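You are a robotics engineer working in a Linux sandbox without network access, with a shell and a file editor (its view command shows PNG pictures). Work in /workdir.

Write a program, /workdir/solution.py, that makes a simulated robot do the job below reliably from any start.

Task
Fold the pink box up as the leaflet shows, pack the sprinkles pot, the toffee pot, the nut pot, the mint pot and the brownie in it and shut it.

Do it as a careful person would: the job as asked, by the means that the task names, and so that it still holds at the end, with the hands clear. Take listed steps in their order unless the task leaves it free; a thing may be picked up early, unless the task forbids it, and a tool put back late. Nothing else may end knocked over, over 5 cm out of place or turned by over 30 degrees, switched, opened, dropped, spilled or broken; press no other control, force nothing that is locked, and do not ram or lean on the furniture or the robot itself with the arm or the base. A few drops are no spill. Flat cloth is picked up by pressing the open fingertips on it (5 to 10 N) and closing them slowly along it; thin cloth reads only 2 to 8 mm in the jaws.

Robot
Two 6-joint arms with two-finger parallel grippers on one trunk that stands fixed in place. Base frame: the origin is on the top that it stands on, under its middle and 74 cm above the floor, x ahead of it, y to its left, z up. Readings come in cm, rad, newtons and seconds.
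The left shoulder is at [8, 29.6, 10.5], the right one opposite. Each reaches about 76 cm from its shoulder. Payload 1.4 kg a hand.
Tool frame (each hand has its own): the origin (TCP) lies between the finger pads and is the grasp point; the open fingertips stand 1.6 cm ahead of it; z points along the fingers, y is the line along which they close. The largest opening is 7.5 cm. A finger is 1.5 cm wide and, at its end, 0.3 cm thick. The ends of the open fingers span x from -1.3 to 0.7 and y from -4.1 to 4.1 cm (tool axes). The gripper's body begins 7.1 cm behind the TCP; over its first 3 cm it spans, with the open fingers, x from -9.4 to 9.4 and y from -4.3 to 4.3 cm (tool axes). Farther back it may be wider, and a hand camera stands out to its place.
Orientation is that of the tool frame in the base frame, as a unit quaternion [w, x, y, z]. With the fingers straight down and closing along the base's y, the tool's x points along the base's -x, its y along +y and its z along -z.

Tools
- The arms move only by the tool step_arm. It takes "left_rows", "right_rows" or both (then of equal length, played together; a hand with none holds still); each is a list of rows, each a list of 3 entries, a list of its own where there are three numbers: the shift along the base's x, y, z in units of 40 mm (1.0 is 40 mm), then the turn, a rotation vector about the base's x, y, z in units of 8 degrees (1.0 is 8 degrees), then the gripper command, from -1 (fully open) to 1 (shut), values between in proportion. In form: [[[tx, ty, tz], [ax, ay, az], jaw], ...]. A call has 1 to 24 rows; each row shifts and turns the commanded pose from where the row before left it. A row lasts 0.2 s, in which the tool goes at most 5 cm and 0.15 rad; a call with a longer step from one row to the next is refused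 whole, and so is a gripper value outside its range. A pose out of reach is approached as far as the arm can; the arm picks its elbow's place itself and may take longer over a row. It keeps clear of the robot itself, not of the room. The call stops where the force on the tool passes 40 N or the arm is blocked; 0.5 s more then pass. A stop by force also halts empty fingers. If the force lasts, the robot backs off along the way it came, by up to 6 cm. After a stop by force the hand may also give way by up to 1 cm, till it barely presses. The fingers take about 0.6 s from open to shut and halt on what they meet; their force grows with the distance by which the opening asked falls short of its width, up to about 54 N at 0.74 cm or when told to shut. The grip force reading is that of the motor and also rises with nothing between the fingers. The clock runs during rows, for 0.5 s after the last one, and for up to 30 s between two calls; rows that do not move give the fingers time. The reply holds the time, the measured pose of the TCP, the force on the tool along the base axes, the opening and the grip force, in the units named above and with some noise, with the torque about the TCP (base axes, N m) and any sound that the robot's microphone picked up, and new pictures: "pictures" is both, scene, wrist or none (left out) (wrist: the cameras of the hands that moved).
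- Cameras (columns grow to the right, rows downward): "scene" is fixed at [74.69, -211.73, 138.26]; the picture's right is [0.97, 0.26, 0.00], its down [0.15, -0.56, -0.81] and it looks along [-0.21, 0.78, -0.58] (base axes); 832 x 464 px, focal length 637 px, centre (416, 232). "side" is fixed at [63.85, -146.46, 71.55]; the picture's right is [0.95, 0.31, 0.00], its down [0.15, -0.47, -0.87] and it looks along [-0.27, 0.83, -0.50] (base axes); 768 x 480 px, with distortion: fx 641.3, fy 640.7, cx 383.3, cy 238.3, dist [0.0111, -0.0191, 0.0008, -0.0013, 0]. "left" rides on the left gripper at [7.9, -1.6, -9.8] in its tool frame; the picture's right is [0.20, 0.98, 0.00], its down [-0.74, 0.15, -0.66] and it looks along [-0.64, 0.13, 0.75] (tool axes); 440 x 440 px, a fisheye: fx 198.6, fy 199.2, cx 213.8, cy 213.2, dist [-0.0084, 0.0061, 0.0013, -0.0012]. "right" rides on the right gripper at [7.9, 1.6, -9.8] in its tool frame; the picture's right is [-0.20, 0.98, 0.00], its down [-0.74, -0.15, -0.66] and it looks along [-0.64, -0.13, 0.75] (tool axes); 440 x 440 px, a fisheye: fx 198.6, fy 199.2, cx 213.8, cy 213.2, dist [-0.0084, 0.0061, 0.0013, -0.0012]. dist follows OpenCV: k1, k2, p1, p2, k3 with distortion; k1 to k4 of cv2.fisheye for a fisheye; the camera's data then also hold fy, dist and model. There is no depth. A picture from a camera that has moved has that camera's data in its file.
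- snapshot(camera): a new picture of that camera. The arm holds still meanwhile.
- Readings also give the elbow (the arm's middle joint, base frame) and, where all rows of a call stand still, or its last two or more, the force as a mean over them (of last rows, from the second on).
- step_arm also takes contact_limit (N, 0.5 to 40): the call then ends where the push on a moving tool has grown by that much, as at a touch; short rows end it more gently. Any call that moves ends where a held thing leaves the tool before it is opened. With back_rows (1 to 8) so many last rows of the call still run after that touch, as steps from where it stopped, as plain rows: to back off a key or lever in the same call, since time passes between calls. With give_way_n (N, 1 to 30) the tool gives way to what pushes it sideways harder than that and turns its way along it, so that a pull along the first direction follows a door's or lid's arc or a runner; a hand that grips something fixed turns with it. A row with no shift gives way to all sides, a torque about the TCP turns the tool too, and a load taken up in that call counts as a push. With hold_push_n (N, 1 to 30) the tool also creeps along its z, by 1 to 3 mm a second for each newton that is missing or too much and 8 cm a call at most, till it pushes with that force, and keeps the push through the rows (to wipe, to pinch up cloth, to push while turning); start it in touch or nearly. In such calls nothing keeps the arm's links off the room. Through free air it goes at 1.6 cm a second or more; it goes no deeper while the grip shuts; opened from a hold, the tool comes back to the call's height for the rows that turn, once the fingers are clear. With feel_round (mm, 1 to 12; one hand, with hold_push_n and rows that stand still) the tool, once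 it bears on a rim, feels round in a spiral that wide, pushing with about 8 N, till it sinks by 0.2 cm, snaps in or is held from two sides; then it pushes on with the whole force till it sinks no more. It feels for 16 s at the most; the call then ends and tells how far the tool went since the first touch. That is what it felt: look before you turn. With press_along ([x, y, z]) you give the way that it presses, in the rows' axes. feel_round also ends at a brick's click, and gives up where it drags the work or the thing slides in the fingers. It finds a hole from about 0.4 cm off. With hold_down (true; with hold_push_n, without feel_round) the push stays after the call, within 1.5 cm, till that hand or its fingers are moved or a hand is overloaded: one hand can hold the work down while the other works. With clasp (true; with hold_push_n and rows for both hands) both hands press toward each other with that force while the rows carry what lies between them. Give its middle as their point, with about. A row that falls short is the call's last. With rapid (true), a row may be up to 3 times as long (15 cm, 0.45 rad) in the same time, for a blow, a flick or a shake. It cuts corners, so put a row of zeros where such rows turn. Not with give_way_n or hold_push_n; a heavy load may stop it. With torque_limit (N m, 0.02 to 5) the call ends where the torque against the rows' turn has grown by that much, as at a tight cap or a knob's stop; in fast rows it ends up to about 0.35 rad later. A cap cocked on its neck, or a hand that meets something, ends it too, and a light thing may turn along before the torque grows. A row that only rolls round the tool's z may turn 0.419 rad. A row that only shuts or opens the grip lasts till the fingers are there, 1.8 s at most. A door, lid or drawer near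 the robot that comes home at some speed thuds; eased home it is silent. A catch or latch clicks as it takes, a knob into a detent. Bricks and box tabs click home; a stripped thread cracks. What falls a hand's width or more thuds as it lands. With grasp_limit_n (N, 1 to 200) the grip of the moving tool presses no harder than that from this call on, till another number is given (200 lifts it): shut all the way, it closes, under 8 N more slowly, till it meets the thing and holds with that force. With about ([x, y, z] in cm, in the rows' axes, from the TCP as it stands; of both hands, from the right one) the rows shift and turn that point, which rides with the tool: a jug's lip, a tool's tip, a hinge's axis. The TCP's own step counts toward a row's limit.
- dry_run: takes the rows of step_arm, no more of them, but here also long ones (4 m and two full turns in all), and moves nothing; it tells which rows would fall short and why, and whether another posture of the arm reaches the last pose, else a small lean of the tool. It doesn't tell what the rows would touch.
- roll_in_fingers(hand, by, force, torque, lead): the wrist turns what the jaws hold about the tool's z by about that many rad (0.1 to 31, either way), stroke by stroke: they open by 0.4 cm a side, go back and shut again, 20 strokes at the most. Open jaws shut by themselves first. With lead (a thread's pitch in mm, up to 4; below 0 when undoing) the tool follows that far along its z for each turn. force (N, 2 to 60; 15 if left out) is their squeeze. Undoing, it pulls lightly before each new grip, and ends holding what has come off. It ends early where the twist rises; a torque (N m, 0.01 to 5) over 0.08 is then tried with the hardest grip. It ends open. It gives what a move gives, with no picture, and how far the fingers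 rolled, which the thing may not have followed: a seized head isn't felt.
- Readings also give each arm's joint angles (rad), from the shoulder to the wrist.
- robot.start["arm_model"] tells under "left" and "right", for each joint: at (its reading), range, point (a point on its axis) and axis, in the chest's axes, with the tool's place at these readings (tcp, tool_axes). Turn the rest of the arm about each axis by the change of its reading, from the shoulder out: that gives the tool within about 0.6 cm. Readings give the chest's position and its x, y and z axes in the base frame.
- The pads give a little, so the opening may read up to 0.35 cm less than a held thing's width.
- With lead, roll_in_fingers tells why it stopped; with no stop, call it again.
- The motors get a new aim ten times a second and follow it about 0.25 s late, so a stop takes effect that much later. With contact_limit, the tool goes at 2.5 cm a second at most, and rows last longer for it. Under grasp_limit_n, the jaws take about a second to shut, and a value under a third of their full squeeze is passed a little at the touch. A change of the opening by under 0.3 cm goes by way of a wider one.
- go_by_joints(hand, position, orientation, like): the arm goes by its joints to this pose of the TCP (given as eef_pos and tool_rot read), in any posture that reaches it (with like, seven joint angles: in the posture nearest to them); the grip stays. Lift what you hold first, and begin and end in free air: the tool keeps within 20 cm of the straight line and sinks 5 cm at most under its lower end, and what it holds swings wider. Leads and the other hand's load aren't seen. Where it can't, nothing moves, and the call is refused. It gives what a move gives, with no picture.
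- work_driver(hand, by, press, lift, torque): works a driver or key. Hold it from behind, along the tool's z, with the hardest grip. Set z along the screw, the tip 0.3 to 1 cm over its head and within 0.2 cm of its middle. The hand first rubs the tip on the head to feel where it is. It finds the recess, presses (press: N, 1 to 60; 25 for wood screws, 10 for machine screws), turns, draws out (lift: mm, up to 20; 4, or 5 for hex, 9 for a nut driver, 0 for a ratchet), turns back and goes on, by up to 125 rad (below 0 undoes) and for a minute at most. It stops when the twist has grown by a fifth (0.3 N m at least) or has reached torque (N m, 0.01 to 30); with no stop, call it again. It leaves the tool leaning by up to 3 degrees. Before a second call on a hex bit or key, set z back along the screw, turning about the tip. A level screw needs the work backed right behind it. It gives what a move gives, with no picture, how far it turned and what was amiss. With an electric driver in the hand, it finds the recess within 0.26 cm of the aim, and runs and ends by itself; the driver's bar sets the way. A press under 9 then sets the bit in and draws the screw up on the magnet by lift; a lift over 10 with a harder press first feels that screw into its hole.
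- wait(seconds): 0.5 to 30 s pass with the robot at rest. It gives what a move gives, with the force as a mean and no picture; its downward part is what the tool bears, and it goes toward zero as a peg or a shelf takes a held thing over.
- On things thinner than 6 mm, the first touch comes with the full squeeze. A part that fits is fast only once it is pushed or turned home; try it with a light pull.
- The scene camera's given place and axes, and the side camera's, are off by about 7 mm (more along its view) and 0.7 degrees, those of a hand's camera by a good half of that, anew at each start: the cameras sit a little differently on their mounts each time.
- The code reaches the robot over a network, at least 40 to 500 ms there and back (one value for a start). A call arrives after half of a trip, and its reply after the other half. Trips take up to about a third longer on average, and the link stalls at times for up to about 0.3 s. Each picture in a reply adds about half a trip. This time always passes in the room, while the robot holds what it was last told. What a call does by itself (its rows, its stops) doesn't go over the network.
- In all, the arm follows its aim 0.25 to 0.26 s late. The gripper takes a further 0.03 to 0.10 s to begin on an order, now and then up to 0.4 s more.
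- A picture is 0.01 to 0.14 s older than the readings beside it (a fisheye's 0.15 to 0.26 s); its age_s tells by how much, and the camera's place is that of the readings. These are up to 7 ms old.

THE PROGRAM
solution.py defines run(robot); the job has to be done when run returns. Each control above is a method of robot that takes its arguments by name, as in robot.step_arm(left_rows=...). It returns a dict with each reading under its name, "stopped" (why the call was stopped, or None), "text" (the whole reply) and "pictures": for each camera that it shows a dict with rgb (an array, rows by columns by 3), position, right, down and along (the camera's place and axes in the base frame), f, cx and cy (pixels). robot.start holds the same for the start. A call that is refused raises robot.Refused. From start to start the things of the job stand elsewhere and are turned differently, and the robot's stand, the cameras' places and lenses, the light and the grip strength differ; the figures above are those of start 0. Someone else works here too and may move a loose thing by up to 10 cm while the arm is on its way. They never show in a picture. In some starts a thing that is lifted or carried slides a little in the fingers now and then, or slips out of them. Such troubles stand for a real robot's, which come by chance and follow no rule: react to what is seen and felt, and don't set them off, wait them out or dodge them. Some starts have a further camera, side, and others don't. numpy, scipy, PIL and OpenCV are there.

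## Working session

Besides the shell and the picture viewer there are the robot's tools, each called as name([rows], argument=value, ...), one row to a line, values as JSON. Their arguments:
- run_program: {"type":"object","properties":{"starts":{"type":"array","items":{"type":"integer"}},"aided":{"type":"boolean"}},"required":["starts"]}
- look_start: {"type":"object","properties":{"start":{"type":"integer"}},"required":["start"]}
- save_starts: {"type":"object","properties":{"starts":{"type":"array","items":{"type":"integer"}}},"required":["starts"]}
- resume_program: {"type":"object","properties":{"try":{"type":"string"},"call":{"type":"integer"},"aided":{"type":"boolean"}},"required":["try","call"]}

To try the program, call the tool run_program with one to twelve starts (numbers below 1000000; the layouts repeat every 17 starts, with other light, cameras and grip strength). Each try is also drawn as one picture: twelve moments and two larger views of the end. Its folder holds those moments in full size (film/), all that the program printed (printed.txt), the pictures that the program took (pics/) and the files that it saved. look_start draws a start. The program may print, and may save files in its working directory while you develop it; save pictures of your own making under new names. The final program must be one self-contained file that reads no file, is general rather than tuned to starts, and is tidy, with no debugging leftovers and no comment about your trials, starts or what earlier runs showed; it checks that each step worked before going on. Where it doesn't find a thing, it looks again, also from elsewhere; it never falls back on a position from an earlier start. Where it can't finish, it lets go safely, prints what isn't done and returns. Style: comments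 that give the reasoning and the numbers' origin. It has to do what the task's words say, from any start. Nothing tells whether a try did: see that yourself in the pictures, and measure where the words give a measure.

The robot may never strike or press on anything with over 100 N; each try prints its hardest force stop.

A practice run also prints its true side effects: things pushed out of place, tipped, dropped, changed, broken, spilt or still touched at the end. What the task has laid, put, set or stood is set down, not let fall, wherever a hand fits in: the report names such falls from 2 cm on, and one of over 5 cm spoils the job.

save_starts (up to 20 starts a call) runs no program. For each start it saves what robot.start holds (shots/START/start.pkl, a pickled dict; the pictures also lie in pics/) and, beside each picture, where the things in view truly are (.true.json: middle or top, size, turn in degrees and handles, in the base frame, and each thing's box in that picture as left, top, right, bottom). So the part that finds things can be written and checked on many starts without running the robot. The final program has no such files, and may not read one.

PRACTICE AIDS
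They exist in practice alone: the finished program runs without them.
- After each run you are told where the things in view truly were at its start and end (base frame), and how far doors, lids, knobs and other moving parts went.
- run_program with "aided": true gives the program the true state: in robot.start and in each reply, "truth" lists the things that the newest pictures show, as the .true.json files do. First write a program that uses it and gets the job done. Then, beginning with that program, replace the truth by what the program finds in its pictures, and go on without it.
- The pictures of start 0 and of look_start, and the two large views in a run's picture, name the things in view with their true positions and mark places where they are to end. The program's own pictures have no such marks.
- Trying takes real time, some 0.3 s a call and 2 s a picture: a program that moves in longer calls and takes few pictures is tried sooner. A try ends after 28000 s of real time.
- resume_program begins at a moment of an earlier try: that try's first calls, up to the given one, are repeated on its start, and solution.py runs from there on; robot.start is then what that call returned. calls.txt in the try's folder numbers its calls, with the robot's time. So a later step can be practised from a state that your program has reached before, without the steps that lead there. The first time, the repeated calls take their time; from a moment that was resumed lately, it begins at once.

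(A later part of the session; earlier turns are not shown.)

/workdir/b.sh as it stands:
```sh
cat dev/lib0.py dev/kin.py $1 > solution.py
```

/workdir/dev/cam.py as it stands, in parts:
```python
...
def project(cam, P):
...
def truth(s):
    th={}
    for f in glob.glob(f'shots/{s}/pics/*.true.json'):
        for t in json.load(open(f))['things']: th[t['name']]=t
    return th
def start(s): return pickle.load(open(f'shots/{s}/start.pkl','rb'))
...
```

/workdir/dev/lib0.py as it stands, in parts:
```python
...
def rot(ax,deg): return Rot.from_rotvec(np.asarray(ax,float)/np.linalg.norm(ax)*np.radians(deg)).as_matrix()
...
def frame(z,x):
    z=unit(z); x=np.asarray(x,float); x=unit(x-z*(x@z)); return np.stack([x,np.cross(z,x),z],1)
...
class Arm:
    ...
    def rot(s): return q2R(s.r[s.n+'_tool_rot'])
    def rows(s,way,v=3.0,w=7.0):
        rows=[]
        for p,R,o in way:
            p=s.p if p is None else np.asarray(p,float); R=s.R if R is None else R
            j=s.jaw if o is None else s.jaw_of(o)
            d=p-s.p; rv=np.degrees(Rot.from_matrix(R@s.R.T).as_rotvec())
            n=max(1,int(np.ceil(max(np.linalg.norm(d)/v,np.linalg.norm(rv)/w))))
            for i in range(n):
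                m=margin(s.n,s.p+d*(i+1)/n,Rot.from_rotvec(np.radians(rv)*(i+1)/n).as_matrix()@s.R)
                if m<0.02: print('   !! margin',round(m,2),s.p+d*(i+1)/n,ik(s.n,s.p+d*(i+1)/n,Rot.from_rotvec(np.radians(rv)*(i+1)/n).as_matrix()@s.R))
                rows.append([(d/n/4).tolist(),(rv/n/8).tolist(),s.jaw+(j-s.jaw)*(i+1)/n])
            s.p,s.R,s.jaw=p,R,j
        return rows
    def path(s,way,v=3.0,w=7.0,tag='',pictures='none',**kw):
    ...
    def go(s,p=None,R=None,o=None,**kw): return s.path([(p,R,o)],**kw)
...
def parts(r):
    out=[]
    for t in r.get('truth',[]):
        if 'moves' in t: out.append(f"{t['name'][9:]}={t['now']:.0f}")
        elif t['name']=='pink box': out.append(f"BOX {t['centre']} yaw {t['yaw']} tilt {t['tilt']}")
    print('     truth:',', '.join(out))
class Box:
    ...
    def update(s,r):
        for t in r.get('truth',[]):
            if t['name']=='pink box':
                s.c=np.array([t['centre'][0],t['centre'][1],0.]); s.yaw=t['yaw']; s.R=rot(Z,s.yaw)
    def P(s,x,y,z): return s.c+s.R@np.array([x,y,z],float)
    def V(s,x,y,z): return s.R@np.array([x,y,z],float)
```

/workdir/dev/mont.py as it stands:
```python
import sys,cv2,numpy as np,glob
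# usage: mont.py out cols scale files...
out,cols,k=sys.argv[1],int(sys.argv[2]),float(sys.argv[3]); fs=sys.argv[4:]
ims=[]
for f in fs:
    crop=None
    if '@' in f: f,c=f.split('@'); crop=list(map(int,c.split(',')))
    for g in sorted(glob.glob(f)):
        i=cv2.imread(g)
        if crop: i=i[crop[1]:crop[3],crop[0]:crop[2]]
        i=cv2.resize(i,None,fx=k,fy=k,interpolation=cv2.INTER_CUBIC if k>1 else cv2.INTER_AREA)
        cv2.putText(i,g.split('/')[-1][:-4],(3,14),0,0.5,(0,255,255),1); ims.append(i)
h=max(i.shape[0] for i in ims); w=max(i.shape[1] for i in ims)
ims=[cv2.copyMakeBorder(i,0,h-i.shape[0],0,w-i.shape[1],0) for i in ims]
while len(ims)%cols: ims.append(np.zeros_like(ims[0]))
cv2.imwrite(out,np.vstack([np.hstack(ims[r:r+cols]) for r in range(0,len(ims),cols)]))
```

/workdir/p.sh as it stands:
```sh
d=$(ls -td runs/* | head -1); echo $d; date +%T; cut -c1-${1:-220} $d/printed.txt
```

View /workdir/pics/a.png

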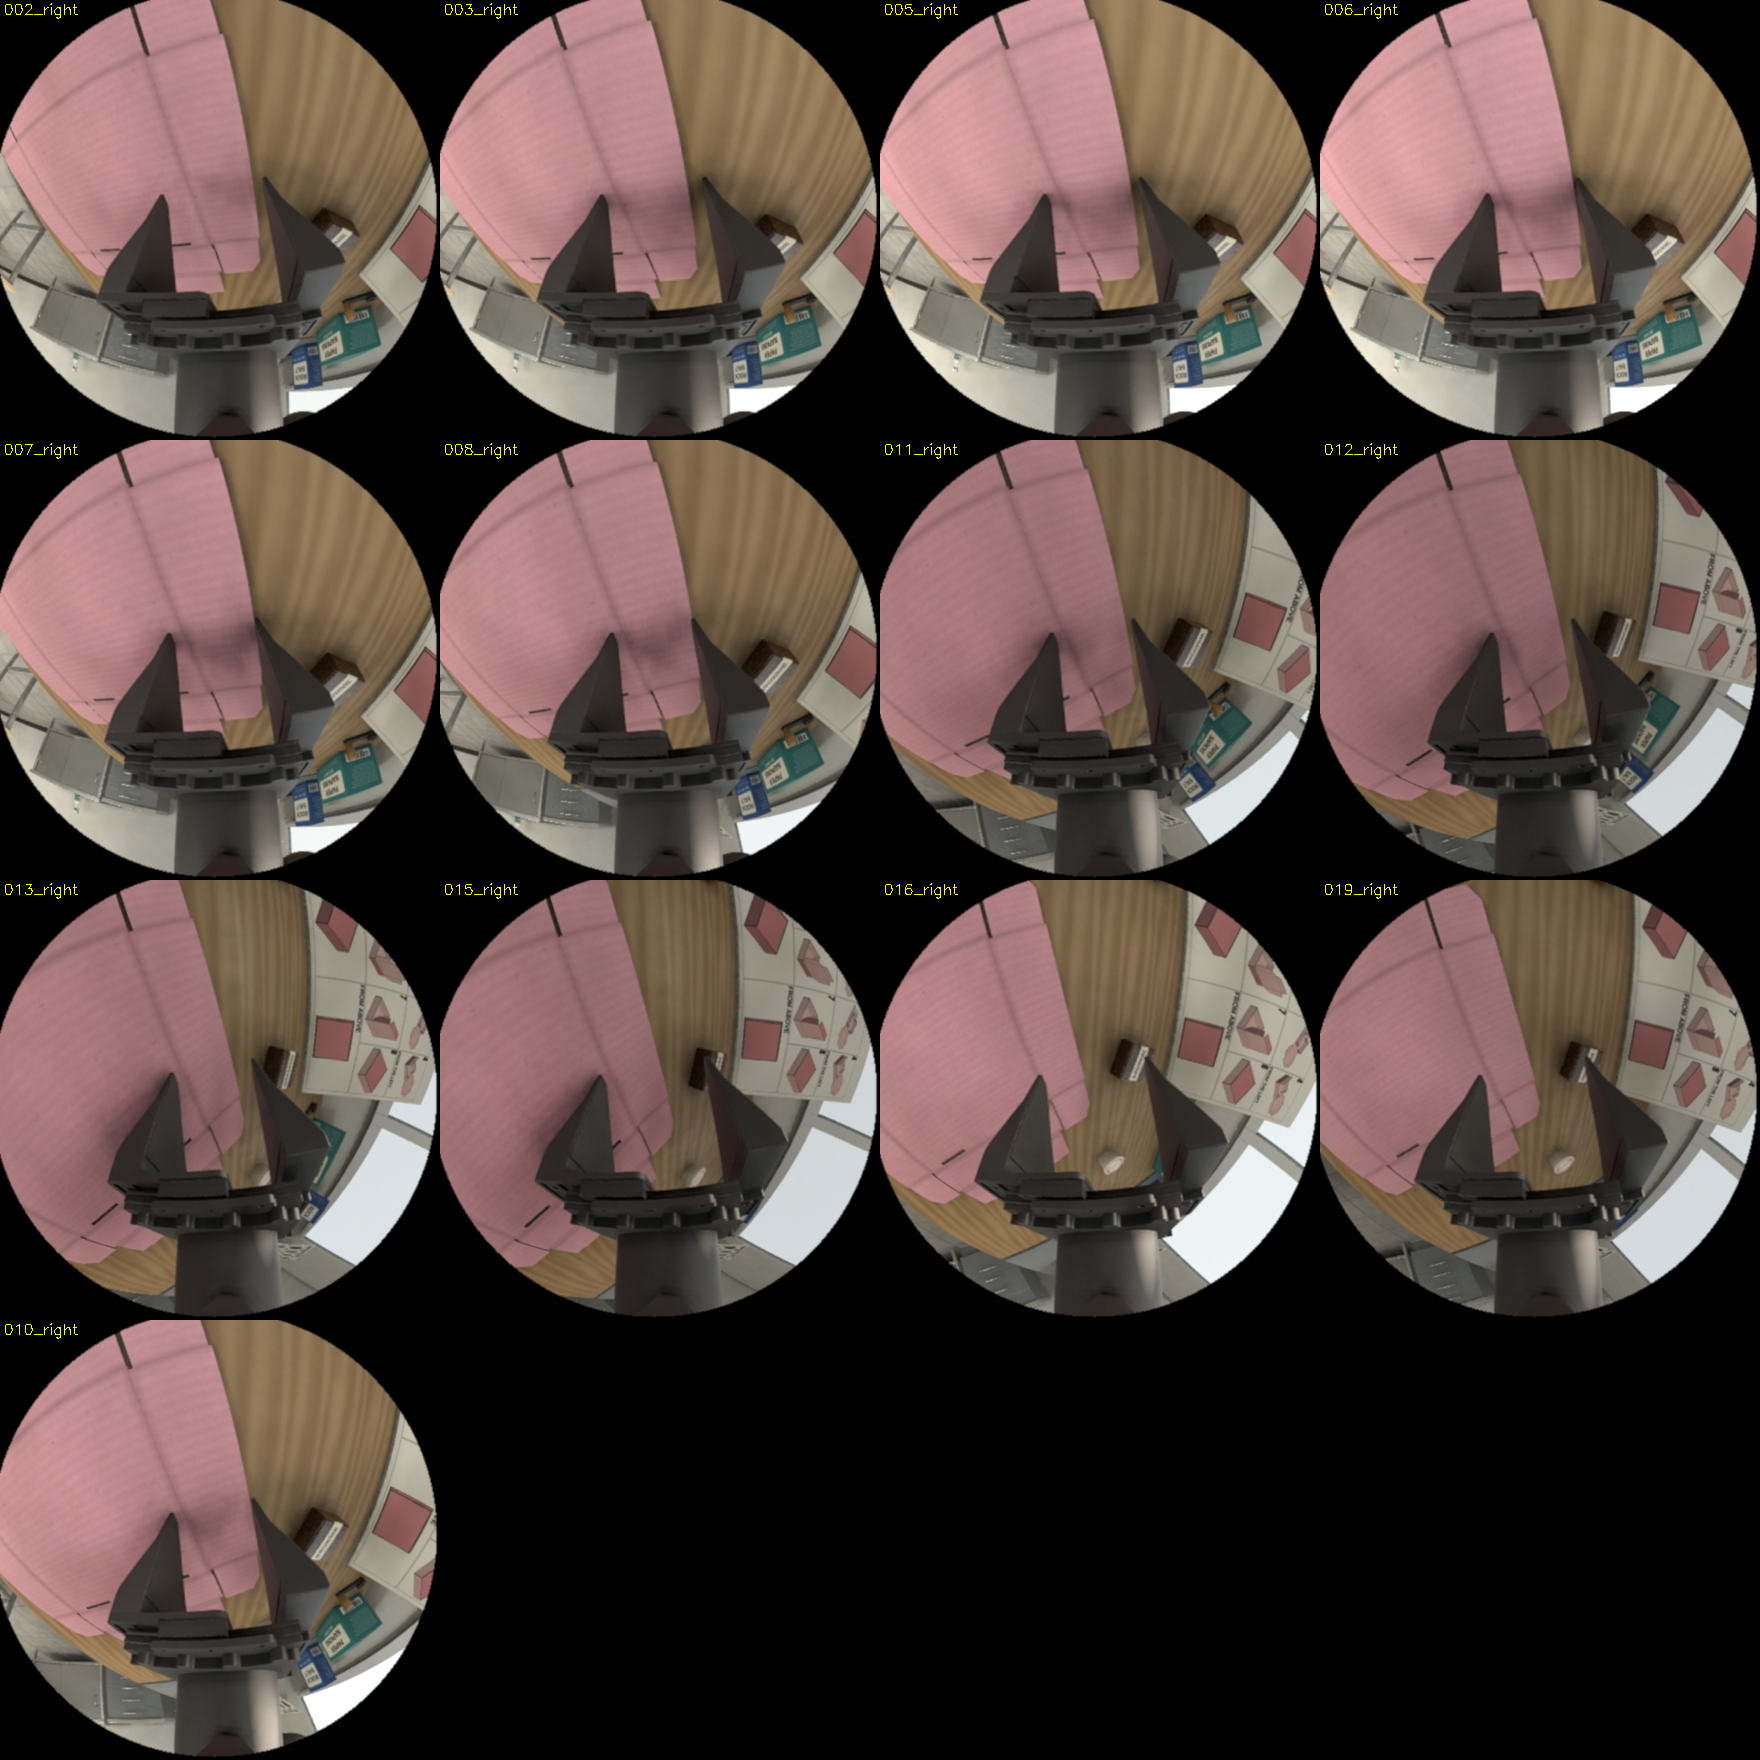

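```bash
cd /workdir; python3 - <<'EOF'
s=open('dev/lib0.py').read()
s=s.replace("""        if 'moves' in t: out.append(""","""        if 'moves' in t and abs(t['now'])>0.4: out.append(""").replace("""t['now']:.0f}")""","""t['now']:.1f}")""")
open('dev/lib0.py','w').write(s)
EOF
cat > dev/e1.py <<'EOF'
def run(robot):
    a=Arm(robot,'right'); b=Box(robot.start)
    def pose(xi,zi,beta,o,y=-2,outer=False):
        R=rot(b.V(0,-1,0),beta)@frame(-Z,b.V(0,1,0))
        return (b.P(xi,y,zi)+R@np.array([0,-o/2 if outer else o/2,-1.6]),R,o)
    for t0,g in ((-5,8),(-9,8)):
        print('--- pinch',t0,g)
        a.path([pose(7.6,3,t0,7.2),pose(7.6,1,t0,7.2)],tag='low')
        a.path([pose(7.6,0.0,t0,7.2)],v=0.3,tag='press')
        r=a.path([pose(7.6,0.0,t0,5.6)]*4,tag='close',pictures='wrist',grasp_limit_n=g); parts(r)
        for be in (t0+2,t0+4,t0+7,t0+12,t0+22):
            r=a.path([pose(7.6,0.0,be,5.4)],w=1,tag=f'tilt{be}',pictures='wrist'); parts(r)
        r=a.path([pose(7.6,4,0,7.5)],tag='up',pictures='wrist'); parts(r); b.update(r)
    for t0 in (-35,-60):
        print('--- scoop',t0)
        a.path([pose(15,4,t0,7.5,outer=True),pose(15,1,t0,7.5,outer=True)],tag='low')
        r=a.path([pose(15,-1,t0,7.5,outer=True)],v=0.2,contact_limit=3,tag='touch')
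        a.go(a.p-0.1*Z,tag='press')
        for k in range(3):
            r=a.go(a.p+b.V(-1,0,0),v=0.3,tag='push',pictures='wrist'); parts(r)
        r=a.go(a.p+b.V(-1,0,1),v=0.3,tag='lift',pictures='wrist'); parts(r)
        r=a.go(a.p+b.V(2,0,3),tag='up',pictures='wrist'); parts(r); b.update(r)
EOF
sh b.sh dev/e1.py
```

```text
(no output)
```

run_program(starts=[8], aided=true)

```text
start 8: the program ran to its end; ended at 52 s after 34 calls; force stops 0; side effects: none; picture: runs/007_start8/film.png
truly, at the start (base frame, cm): pink box middle [24.2, -37.0, 0.2], turned 58.0 degrees; sprinkles pot middle [55.9, -40.4, 1.4], turned 70.0 degrees; pink box inside top [24.1, -36.9, 0.3], turned 58.0 degrees; toffee pot middle [26.2, -2.6, 1.4], turned 29.0 degrees; nut pot middle [48.3, -53.3, 1.4], turned -91.0 degrees; mint pot middle [58.1, -55.6, 1.4], turned -99.0 degrees; brownie middle [43.2, -24.4, 1.2], turned 114.0 degrees; pink box left side middle [18.2, -46.5, 0.2], turned to 0.0 degrees (shut 90.0, open 0.0); pink box left front ear middle [28.2, -52.8, 0.2], turned to -0.0 degrees (shut 90.0, open 0.0); black shaft seal middle [28.3, 15.6, 0.7], turned -43.0 degrees; pink box left back ear middle [8.3, -40.3, 0.2], turned to 0.0 degrees (shut 90.0, open 0.0); pink box front wall middle [34.1, -43.3, 0.2], turned to -0.0 degrees (shut 90.0, open 0.0); pink box wall top middle [36.6, -44.8, 0.2], turned to -0.0 degrees (shut 90.0, open 0.0); pink box back wall middle [14.3, -30.8, 0.2], turned to -0.0 degrees (shut 90.0, open 0.0); pink box inner wall middle [39.0, -46.3, 0.2], turned to -0.0 degrees (shut 90.0, open 0.0); pink box left lid wing middle [-0.9, -33.3, 0.2], turned to 0.0 degrees (shut 90.0, open 0.0)
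truly, at the end (base frame, cm): pink box middle [22.3, -39.0, 0.2], turned 54.0 degrees; sprinkles pot middle [55.9, -40.4, 1.4], turned 70.0 degrees; pink box inside top [22.2, -38.9, 0.3], turned 54.0 degrees; toffee pot middle [26.2, -2.6, 1.4], turned 29.0 degrees; nut pot middle [48.3, -53.3, 1.4], turned -91.0 degrees; mint pot middle [58.1, -55.6, 1.4], turned -99.0 degrees; brownie middle [43.2, -24.4, 1.2], turned 114.0 degrees; pink box right side middle [28.9, -29.9, 0.2], turned to -0.1 degrees (shut 90.0, open 0.0); pink box right front ear middle [38.4, -36.8, 0.2], turned to 0.1 degrees (shut 90.0, open 0.0); pink box front wall middle [31.8, -45.9, 0.2], turned to 0.0 degrees (shut 90.0, open 0.0); pink box right back ear middle [19.5, -23.1, 0.2], turned to 0.1 degrees (shut 90.0, open 0.0); pink box wall top middle [34.1, -47.6, 0.2], turned to 0.0 degrees (shut 90.0, open 0.0); pink box back wall middle [12.8, -32.1, 0.2], turned to -0.0 degrees (shut 90.0, open 0.0); black shaft seal middle [28.3, 15.6, 0.7], turned -43.0 degrees; pink box inner wall middle [36.4, -49.2, 0.2], turned to 0.0 degrees (shut 90.0, open 0.0); pink box left side middle [15.7, -48.0, 0.2], turned to 0.0 degrees (shut 90.0, open 0.0)
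truly, parts that move: pink box left side turns from 90 (shut) to 0 (open) degrees: 0 at the start, 0 to 0 on the way, 0 at the end; pink box left front ear turns from 90 (shut) to 0 (open) degrees: -0 at the start, -0 to -0 on the way, -0 at the end; pink box left back ear turns from 90 (shut) to 0 (open) degrees: 0 at the start, 0 to 0 on the way, 0 at the end; pink box front wall turns from 90 (shut) to 0 (open) degrees: -0 at the start, -0 to -0 on the way, 0 at the end; pink box wall top turns from 90 (shut) to 0 (open) degrees: -0 at the start, -0 to -0 on the way, 0 at the end; pink box back wall turns from 90 (shut) to 0 (open) degrees: -0 at the start, -0 to 0.1 on the way, -0 at the end; pink box inner wall turns from 90 (shut) to 0 (open) degrees: -0 at the start, -0 to -0 on the way, 0 at the end; pink box left lid wing turns from 90 (shut) to 0 (open) degrees: 0 at the start, 0 to 0 on the way, 0 at the end
 20.1 -13.4   1.8] F[-0.2, -0.6, 0.9] o=7.48 g=0.1  
   !! margin -0.28 [ 32.3  -28.64   2.95] [0.27 0.92 1.34 1.82 2.14 1.19]
   !! margin -0.27 [ 32.15 -28.84   2.95] [0.26 0.91 1.36 1.81 2.15 1.19]
   !! margin -0.26 [ 32.01 -29.04   2.95] [0.26 0.9  1.37 1.8  2.15 1.18]
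   !! margin -0.25 [ 31.86 -29.25   2.95] [0.25 0.89 1.39 1.79 2.15 1.18]
push         t=46.8 r cmd[ 31.86 -29.25   2.95] err[-1.64 -1.69  2.59] rerr[ 19.7 -13.5   1.3] F[3.0, 1.1, 0.0] o=7.48 g=0.0  
     truth: BOX [22.3, -39.0, 0.2] yaw 54.0 tilt 0
   !! margin -0.25 [ 31.71 -29.45   2.95] [0.25 0.88 1.4  1.78 2.16 1.18]
   !! margin -0.24 [ 31.57 -29.65   2.95] [0.25 0.88 1.42 1.77 2.16 1.17]
   !! margin -0.23 [ 31.42 -29.85   2.95] [0.24 0.87 1.43 1.77 2.16 1.17]
   !! margin -0.22 [ 31.27 -30.05   2.95] [0.24 0.86 1.44 1.76 2.17 1.17]
push         t=48.2 r cmd[ 31.27 -30.05   2.95] err[-1.56 -1.66  2.65] rerr[ 19.7 -13.5   1.3] F[3.0, 1.6, 0.4] o=7.48 g=0.0  
     truth: BOX [22.3, -39.0, 0.2] yaw 54.0 tilt 0
   !! margin -0.22 [ 31.12 -30.26   2.95] [0.23 0.85 1.46 1.75 2.17 1.17]
   !! margin -0.21 [ 30.98 -30.46   2.95] [0.23 0.85 1.47 1.74 2.17 1.16]
   !! margin -0.2 [ 30.83 -30.66   2.95] [0.22 0.84 1.48 1.74 2.18 1.16]
   !! margin -0.19 [ 30.68 -30.86   2.95] [0.22 0.83 1.49 1.73 2.18 1.16]
push         t=49.6 r cmd[ 30.68 -30.86   2.95] err[-1.63 -1.67  2.62] rerr[ 19.7 -13.4   1.2] F[2.5, 0.6, 0.5] o=7.48 g=0.1  
     truth: BOX [22.3, -39.0, 0.2] yaw 54.0 tilt 0
   !! margin -0.19 [ 30.57 -31.03   3.15] [0.22 0.82 1.5  1.73 2.18 1.15]
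   !! margin -0.19 [ 30.45 -31.19   3.35] [0.21 0.81 1.51 1.73 2.19 1.15]
   !! margin -0.19 [ 30.33 -31.35   3.55] [0.21 0.81 1.52 1.73 2.19 1.15]
   !! margin -0.19 [ 30.21 -31.51   3.75] [0.21 0.8  1.53 1.73 2.19 1.14]
   !! margin -0.19 [ 30.1  -31.67   3.95] [0.2  0.79 1.54 1.73 2.19 1.14]
lift         t=51.3 r cmd[ 30.1  -31.67   3.95] err[-1.4  -1.54  2.35] rerr[ 19.8 -14.4   1.3] F[2.8, 1.3, -0.2] o=7.48 g=0.0  
     truth: BOX [22.3, -39.0, 0.2] yaw 54.0 tilt 0
   !! margin -0.26 [ 30.68 -30.86   5.45] [0.22 0.79 1.47 1.8  2.18 1.16]
   !! margin -0.34 [ 31.27 -30.05   6.95] [0.24 0.79 1.4  1.88 2.17 1.17]
up           t=52.3 r cmd[ 31.27 -30.05   6.95] err[-1.52 -2.22  1.95] rerr[ 19.6 -14.3   2.6] F[-1.7, -1.4, -1.1] o=7.48 g=0.0  ['right hand out of reach, approached as far as the arm can: row 2 (row 2: joint 4 at its end (1 is at the shoulder); short by 0.6 cm and 0.0 rad)']
     truth: BOX [22.3, -39.0, 0.2] yaw 54.0 tilt 0
```

```bash
cd /workdir; sh p.sh 150| head -48
```

```text
runs/007_start8
17:59:27
--- pinch -5 8
low          t=3.0 r cmd[ 31.9  -28.46   2.28] err[-0.22  0.04  0.2 ] rerr[0.7 0.9 0.7] F[0.4, 0.1, 0.6] o=7.2 g=0.0  
press        t=4.4 r cmd[ 31.9  -28.46   1.28] err[-0.09  0.14  0.5 ] rerr[0.7 0.5 0.4] F[1.5, -1.9, 14.9] o=7.19 g=0.1  
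close        t=5.8 r cmd[ 31.48 -29.13   1.35] err[0.22 0.57 0.35] rerr[ 1.6 -0.7 -0.5] F[3.6, 0.5, 10.3] o=5.76 g=2.9  
     truth: BOX [24.3, -36.9, 0.2] yaw 58.0 tilt 0
tilt-3       t=7.3 r cmd[ 31.4  -29.26   1.46] err[0.13 0.45 0.27] rerr[ 0.8 -0.  -0.7] F[4.1, 2.8, 11.5] o=5.56 g=5.9  
     truth: BOX [24.2, -37.0, 0.2] yaw 58.0 tilt 0, right side=1.0
tilt-1       t=8.4 r cmd[ 31.37 -29.3    1.55] err[0.12 0.42 0.27] rerr[ 1.  -0.3 -0.7] F[3.9, 2.3, 9.8] o=5.55 g=5.3  
     truth: BOX [24.2, -37.0, 0.2] yaw 58.0 tilt 0, right side=3.7
tilt2        t=9.8 r cmd[ 31.32 -29.37   1.69] err[0.17 0.4  0.3 ] rerr[ 1.3  0.1 -0.8] F[4.1, 2.0, 10.9] o=5.56 g=5.3  
     truth: BOX [24.2, -37.0, 0.2] yaw 58.0 tilt 0, right side=6.8
tilt7        t=11.7 r cmd[ 31.24 -29.51   1.92] err[0.1  0.39 0.27] rerr[ 1.   0.3 -0.9] F[4.1, 1.4, 8.0] o=5.39 g=0.0  
     truth: BOX [24.2, -37.0, 0.2] yaw 58.0 tilt 0
tilt17       t=14.5 r cmd[ 31.04 -29.82   2.32] err[0.14 0.39 0.3 ] rerr[ 1.4 -0.  -1.1] F[3.2, 0.3, 5.6] o=5.39 g=0.0  
     truth: BOX [24.2, -37.0, 0.2] yaw 58.0 tilt 0
up           t=15.7 r cmd[ 31.91 -28.43   5.6 ] err[ 0.42  0.2  -0.01] rerr[ 1.4 -1.7  1. ] F[-2.3, 0.1, -0.1] o=7.49 g=0.1  
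     truth: BOX [24.1, -37.1, 0.2] yaw 58.0 tilt 0
--- pinch -9 8
low          t=17.1 r cmd[ 31.84 -28.49   2.02] err[-0.34  0.11  0.4 ] rerr[0.8 0.6 0.3] F[-0.2, -0.5, 1.1] o=7.27 g=0.0  
press        t=18.5 r cmd[ 31.84 -28.49   1.02] err[-0.25  0.13  0.95] rerr[0.9 0.3 0.2] F[1.1, -3.4, 23.2] o=7.24 g=0.0  
close        t=19.9 r cmd[ 31.42 -29.16   1.14] err[0.44 1.11 0.62] rerr[ 3.8 -1.1 -0.9] F[3.7, 1.5, 13.9] o=5.7 g=0.7  
     truth: BOX [24.1, -37.1, 0.2] yaw 58.0 tilt 0
tilt-7       t=21.4 r cmd[ 31.35 -29.28   1.26] err[0.48 1.14 0.45] rerr[ 3.2 -1.  -1.3] F[3.4, 3.9, 9.7] o=5.52 g=2.5  
     truth: BOX [24.2, -37.1, 0.2] yaw 58.0 tilt 0
tilt-5       t=22.7 r cmd[ 31.32 -29.32   1.36] err[0.24 0.71 0.37] rerr[ 1.6 -0.3 -1.3] F[4.0, 3.6, 7.9] o=5.4 g=0.1  
     truth: BOX [23.8, -37.4, 0.2] yaw 57.0 tilt 0
tilt-2       t=23.9 r cmd[ 31.28 -29.38   1.5 ] err[0.15 0.52 0.33] rerr[ 1.2  0.1 -1.3] F[2.5, 2.5, 8.4] o=5.41 g=0.0  
     truth: BOX [23.6, -37.6, 0.2] yaw 57.0 tilt 0
tilt3        t=25.6 r cmd[ 31.21 -29.5    1.74] err[0.17 0.53 0.29] rerr[ 1.5  0.3 -1.1] F[2.5, 2.6, 7.7] o=5.41 g=0.0  
     truth: BOX [23.6, -37.6, 0.2] yaw 57.0 tilt 0
tilt13       t=28.4 r cmd[ 31.03 -29.79   2.17] err[0.01 0.2  0.29] rerr[ 1.1  0.3 -0.8] F[3.0, 0.6, 3.5] o=5.42 g=0.0  
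     truth: BOX [23.4, -37.9, 0.2] yaw 56.0 tilt 0
up           t=29.5 r cmd[ 31.81 -28.53   5.6 ] err[ 0.52  0.15 -0.01] rerr[ 1.7 -1.9  1.1] F[-2.2, -0.2, -0.9] o=7.48 g=0.1  
     truth: BOX [23.2, -38.1, 0.2] yaw 56.0 tilt 0
--- scoop -35
   !! margin -0.01 [ 32.04 -28.57   7.46] [0.19 0.49 1.56 1.55 1.99 0.89]
low          t=31.5 r cmd[ 32.04 -28.57   4.46] err[-0.55 -0.25  0.29] rerr[ 1.5  0.7 -0. ] F[-0.2, 0.0, 0.3] o=7.48 g=0.0  
touch        t=33.4 r cmd[ 32.04 -28.57   2.46] err[-0.25 -0.07  1.43] rerr[ 1.2 -0.1  0.4] F[0.7, -0.3, 2.7] o=7.47 g=0.1 stopped in row 6 (right han
press        t=34.2 r cmd[ 31.79 -28.64   3.79] err[ 0.01 -0.07  0.09] rerr[-0.   0.1 -0.2] F[3.2, 0.5, 1.3] o=7.47 g=0.1  
push         t=35.6 r cmd[ 31.23 -29.47   3.79] err[ 0.41  0.56 -0.03] rerr[ 0.8 -1.5 -1.1] F[4.5, 4.0, 9.0] o=7.48 g=0.1  
     truth: BOX [23.2, -38.1, 0.2] yaw 56.0 tilt 0
push         t=37.0 r cmd[ 30.67 -30.3    3.79] err[ 0.78  1.22 -0.19] rerr[ 2.8 -2.5 -2.3] F[6.4, 7.6, 14.1] o=7.48 g=0.2  
     truth: BOX [23.2, -38.1, 0.2] yaw 56.0 tilt 0
push         t=38.4 r cmd[ 30.11 -31.13   3.79] err[ 1.02  1.9  -0.4 ] rerr[ 4.6 -3.4 -3.1] F[6.9, 9.4, 15.6] o=7.48 g=0.0  
     truth: BOX [23.2, -38.1, 0.2] yaw 56.0 tilt 0
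lift         t=40.1 r cmd[ 29.55 -31.96   4.79] err[ 0.33  0.1  -0.37] rerr[-0.  -0.9 -1. ] F[2.1, 1.5, -0.6] o=7.48 g=0.0  
```

```bash
cd /workdir; python3 -c "
import sys; sys.path.insert(0,'dev')
from cam import *; from lib0 import rot,Z
import numpy as np
ims=[]
def boxview(cam,c,yaw,x0=-30,x1=30,y0=-28,y1=40,k=8,z=0.3):
    R=rot(Z,yaw); Xg,Yg=np.meshgrid(np.arange(x0,x1,1/k),np.arange(y1,y0,-1/k))
    P=np.stack([Xg,Yg,np.full_like(Xg,z)],-1)@R.T+[c[0],c[1],0]
    uv=project(cam,P).astype(np.float32)
    return cv2.remap(cam['rgb'],uv[...,0],uv[...,1],cv2.INTER_CUBIC)
for s,cn in [(12,'scene'),(3,'scene'),(39,'scene')]:
    d=start(s); b=truth(s)['pink box']; im=boxview(d['pictures'][cn],b['centre'],b['yaw'],k=9).copy()
    for x in range(-30,30,5): cv2.line(im,((x+30)*9,0),((x+30)*9,6 if x else 20),(255,255,0),1)
    for y in range(-25,40,5): cv2.line(im,(0,(40-y)*9),(6 if y else 20,(40-y)*9),(255,255,0),1)
    ims.append(im)
cv2.imwrite('pics/a.png',np.hstack(ims)[...,::-1])
"
```

```text
(no output)
```

View /workdir/pics/a.png

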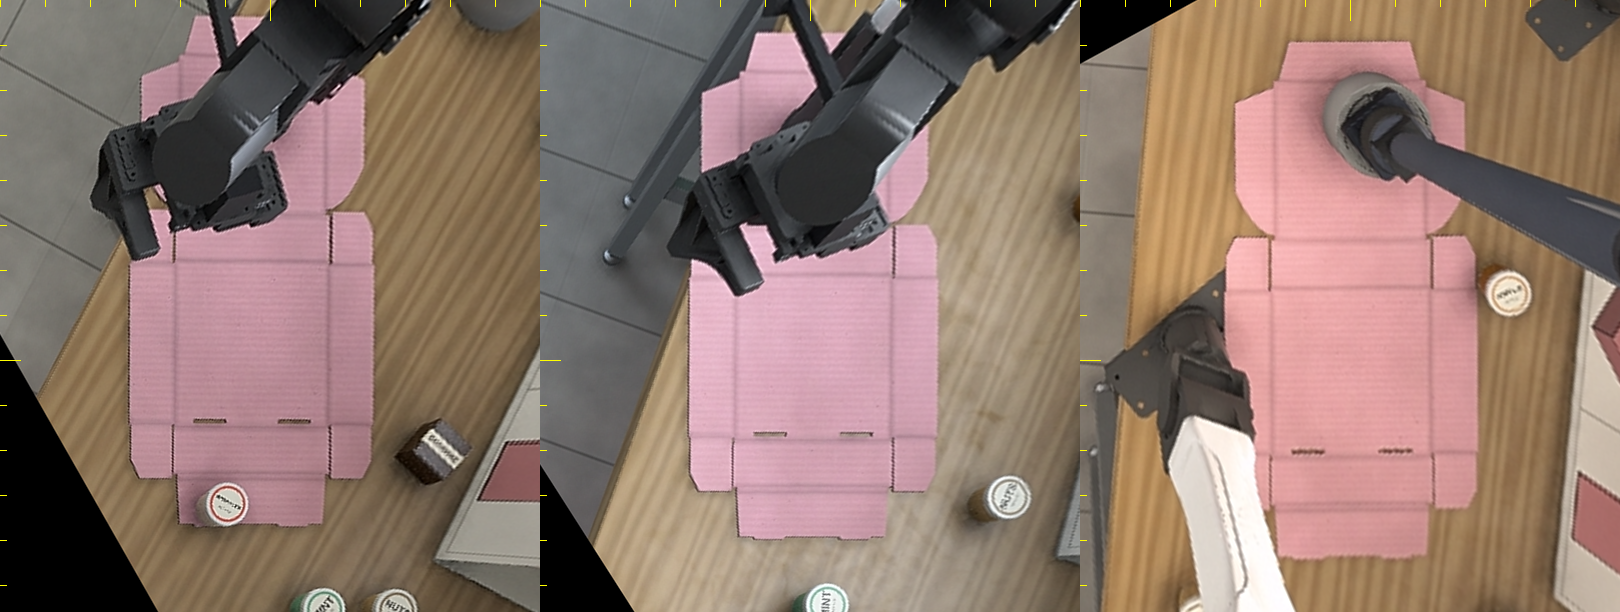

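```bash
cd /workdir; python3 - <<'EOF'
s=open('dev/lib0.py').read()
s=s.replace("if m<0.02: print(","if m<0.02 and i==n-1: print(")
open('dev/lib0.py','w').write(s)
EOF
cat > dev/e1.py <<'EOF'
def run(robot):
    a=Arm(robot,'right'); b=Box(robot.start)
    def pose(x,y,z,beta,o,side=0):
        # side=+1: finger at +box x; beta>0 leans the tool toward -x
        R=rot(b.V(0,-1,0),beta)@frame(-Z,b.V(0,1,0))
        return (b.P(x,y,z)+R@np.array([0,-side*o/2,-1.6]),R,o)
    a.path([pose(15.5,4,8,0,0),pose(15.5,4,1,0,0)],tag='low')
    a.path([pose(15.5,4,-1,0,0)],v=0.2,contact_limit=3,tag='touch')
    a.go(a.p+0.08*Z,tag='raise')
    r=a.go(a.p+b.V(-7,0,0),v=0.4,tag='push',pictures='wrist'); parts(r); b.update(r)
    a.go(a.p+8*Z)
    r=a.path([pose(-16,1,6,45,7.5,-1),pose(-16,1,-1.5,45,7.5,-1),pose(-12.5,1,-0.8,45,7.5,-1)],tag='under',pictures='both'); parts(r)
    for al in (10,20,35,50,65,80):
        r=a.path([pose(-8.65-3.8*np.cos(np.radians(al))-0.3,1,3.8*np.sin(np.radians(al))-0.6,45,7.5,-1)],v=0.5,tag=f'al{al}',pictures='wrist'); parts(r)
    r=a.go(a.p+b.V(-6,0,1),v=0.5,tag='back',pictures='both'); parts(r)
    robot.wait(seconds=5); parts(robot.snapshot(camera='right'))
EOF
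sh b.sh dev/e1.py
```

```text
(no output)
```

run_program(starts=[3], aided=true)

```text
start 3: the program ran to its end; ended at 29 s after 15 calls; force stops 0; side effects: none; picture: runs/008_start3/film.png
truly, at the start (base frame, cm): pink box middle [28.0, -39.6, 0.2], turned 65.0 degrees; sprinkles pot middle [63.9, -45.2, 1.4], turned -133.0 degrees; pink box inside top [27.8, -39.6, 0.3], turned 65.0 degrees; toffee pot middle [25.9, -4.9, 1.4], turned -165.0 degrees; nut pot middle [50.9, -29.2, 1.4], turned 129.0 degrees; mint pot middle [53.1, -51.7, 1.4], turned 152.0 degrees; brownie middle [54.9, -60.0, 1.2], turned -46.0 degrees; pink box left side middle [23.2, -49.8, 0.2], turned to 0.0 degrees (shut 90.0, open 0.0); pink box left back ear middle [12.6, -44.8, 0.2], turned to 0.0 degrees (shut 90.0, open 0.0); black shaft seal middle [28.3, 15.6, 0.7], turned -43.0 degrees; pink box left front ear middle [33.8, -54.8, 0.2], turned to -0.0 degrees (shut 90.0, open 0.0); pink box back wall middle [17.4, -34.6, 0.2], turned to -0.0 degrees (shut 90.0, open 0.0); pink box left lid wing middle [2.6, -39.0, 0.2], turned to 0.0 degrees (shut 90.0, open 0.0); pink box front wall middle [38.6, -44.6, 0.2], turned to -0.0 degrees (shut 90.0, open 0.0); pink box lid middle [7.2, -29.9, 0.2], turned to 0.0 degrees (shut 90.0, open 0.0); pink box wall top middle [41.2, -45.9, 0.2], turned to -0.0 degrees (shut 90.0, open 0.0)
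truly, at the end (base frame, cm): pink box middle [25.3, -43.9, 0.2], turned 62.0 degrees; sprinkles pot middle [63.9, -45.2, 1.4], turned -133.0 degrees; pink box inside top [25.2, -43.8, 0.3], turned 62.0 degrees; toffee pot middle [25.9, -4.9, 1.4], turned -165.0 degrees; nut pot middle [50.9, -29.2, 1.4], turned 129.0 degrees; mint pot middle [53.1, -51.7, 1.4], turned 152.0 degrees; brownie middle [54.9, -60.0, 1.2], turned -46.0 degrees; pink box left side middle [20.0, -53.8, 0.2], turned to 0.0 degrees (shut 90.0, open 0.0); pink box left back ear middle [9.7, -48.3, 0.2], turned to 0.0 degrees (shut 90.0, open 0.0); pink box back wall middle [15.0, -38.4, 0.2], turned to -0.0 degrees (shut 90.0, open 0.0); pink box left front ear middle [30.4, -59.3, 0.2], turned to 0.0 degrees (shut 90.0, open 0.0); pink box front wall middle [35.6, -49.4, 0.2], turned to 0.0 degrees (shut 90.0, open 0.0); black shaft seal middle [28.3, 15.6, 0.7], turned -43.0 degrees; pink box wall top middle [38.2, -50.8, 0.2], turned to -0.0 degrees (shut 90.0, open 0.0); pink box right side middle [30.6, -34.0, 0.2], turned to -0.0 degrees (shut 90.0, open 0.0); pink box inner wall middle [40.7, -52.1, 0.2], turned to -0.0 degrees (shut 90.0, open 0.0)
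truly, parts that move: pink box left side turns from 90 (shut) to 0 (open) degrees: 0 at the start, 0 to 0 on the way, 0 at the end; pink box left back ear turns from 90 (shut) to 0 (open) degrees: 0 at the start, 0 to 0 on the way, 0 at the end; pink box left front ear turns from 90 (shut) to 0 (open) degrees: -0 at the start, -0 to -0 on the way, 0 at the end; pink box back wall turns from 90 (shut) to 0 (open) degrees: -0 at the start, -0 to -0 on the way, -0 at the end; pink box left lid wing turns from 90 (shut) to 0 (open) degrees: 0 at the start, 0 to 0 on the way, 0 at the end; pink box front wall turns from 90 (shut) to 0 (open) degrees: -0 at the start, -0 to -0 on the way, 0 at the end; pink box lid turns from 90 (shut) to 0 (open) degrees: 0 at the start, 0 to 0 on the way, 0 at the end; pink box wall top turns from 90 (shut) to 0 (open) degrees: -0 at the start, -0 to -0 on the way, -0 at the end
al10         t=16.3 r cmd[ 19.27 -53.19   3.84] err[0.91 2.84 5.8 ] rerr[-9.8  5.1 -0.2] F[-2.0, 2.2, -0.5] o=7.5 g=0.1  ['right hand out of reach, approached as far as the arm can: row 1 (row 1: joint 4 at its end (1 is at the shoulder); short by 0.3 cm and 0.0 rad)']
     truth: BOX [25.3, -43.9, 0.2] yaw 62.0 tilt 0
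   !! margin -0.03 [ 19.35 -53.04   4.48] [-1.25  0.65  1.53  1.57  1.03 -0.93]
al20         t=17.4 r cmd[ 19.35 -53.04   4.48] err[0.85 2.78 5.24] rerr[-10.    5.1  -0. ] F[0.2, -2.5, -0.2] o=7.5 g=0.2  ['right hand out of reach, approached as far as the arm can: row 2 (row 2: joint 4 at its end (1 is at the shoulder); short by 0.5 cm and 0.0 rad)']
     truth: BOX [25.3, -43.9, 0.2] yaw 62.0 tilt 0
   !! margin -0.05 [ 19.57 -52.64   5.36] [-1.24  0.63  1.53  1.58  1.03 -0.93]
al35         t=18.5 r cmd[ 19.57 -52.64   5.36] err[0.79 2.63 4.55] rerr[-10.3   4.9   0.3] F[0.5, -2.9, -0.6] o=7.5 g=0.0  ['right hand out of reach, approached as far as the arm can: row 2 (row 2: joint 4 at its end (1 is at the shoulder); short by 0.7 cm and 0.0 rad)']
     truth: BOX [25.3, -43.9, 0.2] yaw 62.0 tilt 0
   !! margin -0.05 [ 19.88 -52.05   6.09] [-1.23  0.6   1.55  1.59  1.02 -0.91]
al50         t=19.6 r cmd[ 19.88 -52.05   6.09] err[0.76 2.66 4.38] rerr[-10.8   4.6   0.4] F[0.6, -3.3, 0.5] o=7.5 g=0.1  
     truth: BOX [25.3, -43.9, 0.2] yaw 62.0 tilt 0
   !! margin -0.05 [ 20.28 -51.31   6.63] [-1.21  0.57  1.57  1.59  1.01 -0.9 ]
al65         t=20.5 r cmd[ 20.28 -51.31   6.63] err[0.42 1.95 3.86] rerr[-10.7   4.5   0.3] F[-0.5, -1.0, -0.2] o=7.5 g=0.0  ['right hand out of reach, approached as far as the arm can: row 1 (row 1: joint 4 at its end (1 is at the shoulder); short by 0.6 cm and 0.0 rad)']
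     truth: BOX [25.3, -43.9, 0.2] yaw 62.0 tilt 0
   !! margin -0.04 [ 20.72 -50.47   6.93] [-1.19  0.54  1.6   1.57  1.   -0.88]
al80         t=21.6 r cmd[ 20.72 -50.47   6.93] err[0.34 1.98 3.89] rerr[-10.6   4.7   0.4] F[0.4, -2.4, -0.5] o=7.5 g=0.1  
     truth: BOX [25.3, -43.9, 0.2] yaw 62.0 tilt 0
   !! margin -0.23 [ 17.9  -55.77   7.93] [-1.31  0.71  1.3   1.77  1.07 -0.99]
back         t=22.7 r cmd[ 17.9  -55.77   7.93] err[2.98 6.94 2.98] rerr[-10.8   4.5  -0.3] F[-0.6, 3.7, -0.7] o=7.5 g=0.0  ['right hand out of reach, approached as far as the arm can: row 2 (row 2: joint 4 at its end (1 is at the shoulder); short by 0.4 cm and 0.0 rad)']
     truth: BOX [25.3, -43.9, 0.2] yaw 62.0 tilt 0
     truth: BOX [25.3, -43.9, 0.2] yaw 62.0 tilt 0
```

```bash
cd /workdir; sh p.sh 150| head -9; d=$(ls -td runs/* | head -1); python3 dev/mont.py pics/a.png 4 0.8 "$d/pics/0*[1-9]_right.png" "$d/pics/010_right.png"
```

```text
runs/008_start3
18:02:15
low          t=3.6 r cmd[ 30.93 -23.86   2.6 ] err[-0.46 -0.02  0.29] rerr[0.4 1.1 0.5] F[-0.4, 0.6, -0.2] o=0.0 g=43.9  
touch        t=6.0 r cmd[ 30.93 -23.86   0.6 ] err[-0.17  0.02  0.94] rerr[0.4 0.4 0.4] F[-3.0, -0.2, 0.5] o=0.0 g=43.3 stopped in row 9 (right hand):
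raise        t=6.9 r cmd[ 30.76 -23.84   1.62] err[ 0.16  0.01 -0.06] rerr[-0.  -0.1 -0. ] F[-2.5, 0.6, -0.2] o=0.0 g=43.9  
push         t=11.1 r cmd[ 27.8  -30.18   1.62] err[ 0.41  0.34 -0.05] rerr[ 0.3 -0.2 -1.2] F[2.7, 0.5, 0.5] o=0.0 g=44.2  
     truth: BOX [25.4, -43.8, 0.2] yaw 62.0 tilt 0
             t=12.4 r cmd[ 27.8  -30.18   9.62] err[ 0.79  0.02 -0.34] rerr[-0.2 -1.3 -0.9] F[-0.4, -0.5, -0.6] o=0.0 g=44.3  
   !! margin -0.31 [ 17.72 -56.12   9.78] [-1.31  0.71  1.22  1.84  1.07 -0.99]
```

```bash
cd /workdir; cat > dev/mock.py <<'EOF'
import sys,copy; sys.path.insert(0,'dev'); sys.path.insert(0,'.')
import numpy as np, cam
from scipy.spatial.transform import Rotation as Rot
class Mock:
    class Refused(Exception): pass
    def __init__(s,n,box=None):
        s.start=cam.start(n); s.start['truth']=list(cam.truth(n).values()); s.r=dict(s.start); s.r['text']=''
        if box:
            for t in s.start['truth']:
                if t['name']=='pink box': t['centre']=[box[0],box[1],0.2]; t['yaw']=box[2]
    def step_arm(s,**kw):
        s.r=dict(s.r)
        for h in ('left','right'):
            for t,a,j in kw.get(h+'_rows') or []:
                s.r[h+'_eef_pos']=list(np.array(s.r[h+'_eef_pos'])+4*np.array(t))
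                q=s.r[h+'_tool_rot']; q=(Rot.from_rotvec(np.radians(a)*8)*Rot.from_quat([q[1],q[2],q[3],q[0]])).as_quat()
                s.r[h+'_tool_rot']=[q[3],q[0],q[1],q[2]]
        return s.r
    def snapshot(s,**kw): return s.r
    def wait(s,**kw): return s.r
import io,contextlib,solution
f=io.StringIO()
with contextlib.redirect_stdout(f): solution.run(Mock(int(sys.argv[1]),list(map(float,sys.argv[2:])) or None))
L=f.getvalue().split('\n')
for i,l in enumerate(L):
    if '!!' in l: print(l, '|', next(x[:12] for x in L[i:] if '!!' not in x))
print('mock done')
EOF
sed -i 's|R=rot(b.V(0,-1,0),beta)@frame(-Z,b.V(0,1,0))|R=rot(b.V(0,-1,0),beta)@rot(b.V(-1,0,0),beta*0.6)@frame(-Z,b.V(0,1,0))|' dev/e1.py; sh b.sh dev/e1.py; python3 dev/mock.py 3 25.4 -43.8 62
```

```text
   !! margin 0.01 [ 17.14 -55.67   9.66] [-1.5   0.44  1.62  1.52  0.77 -1.  ] | under       
mock done
```

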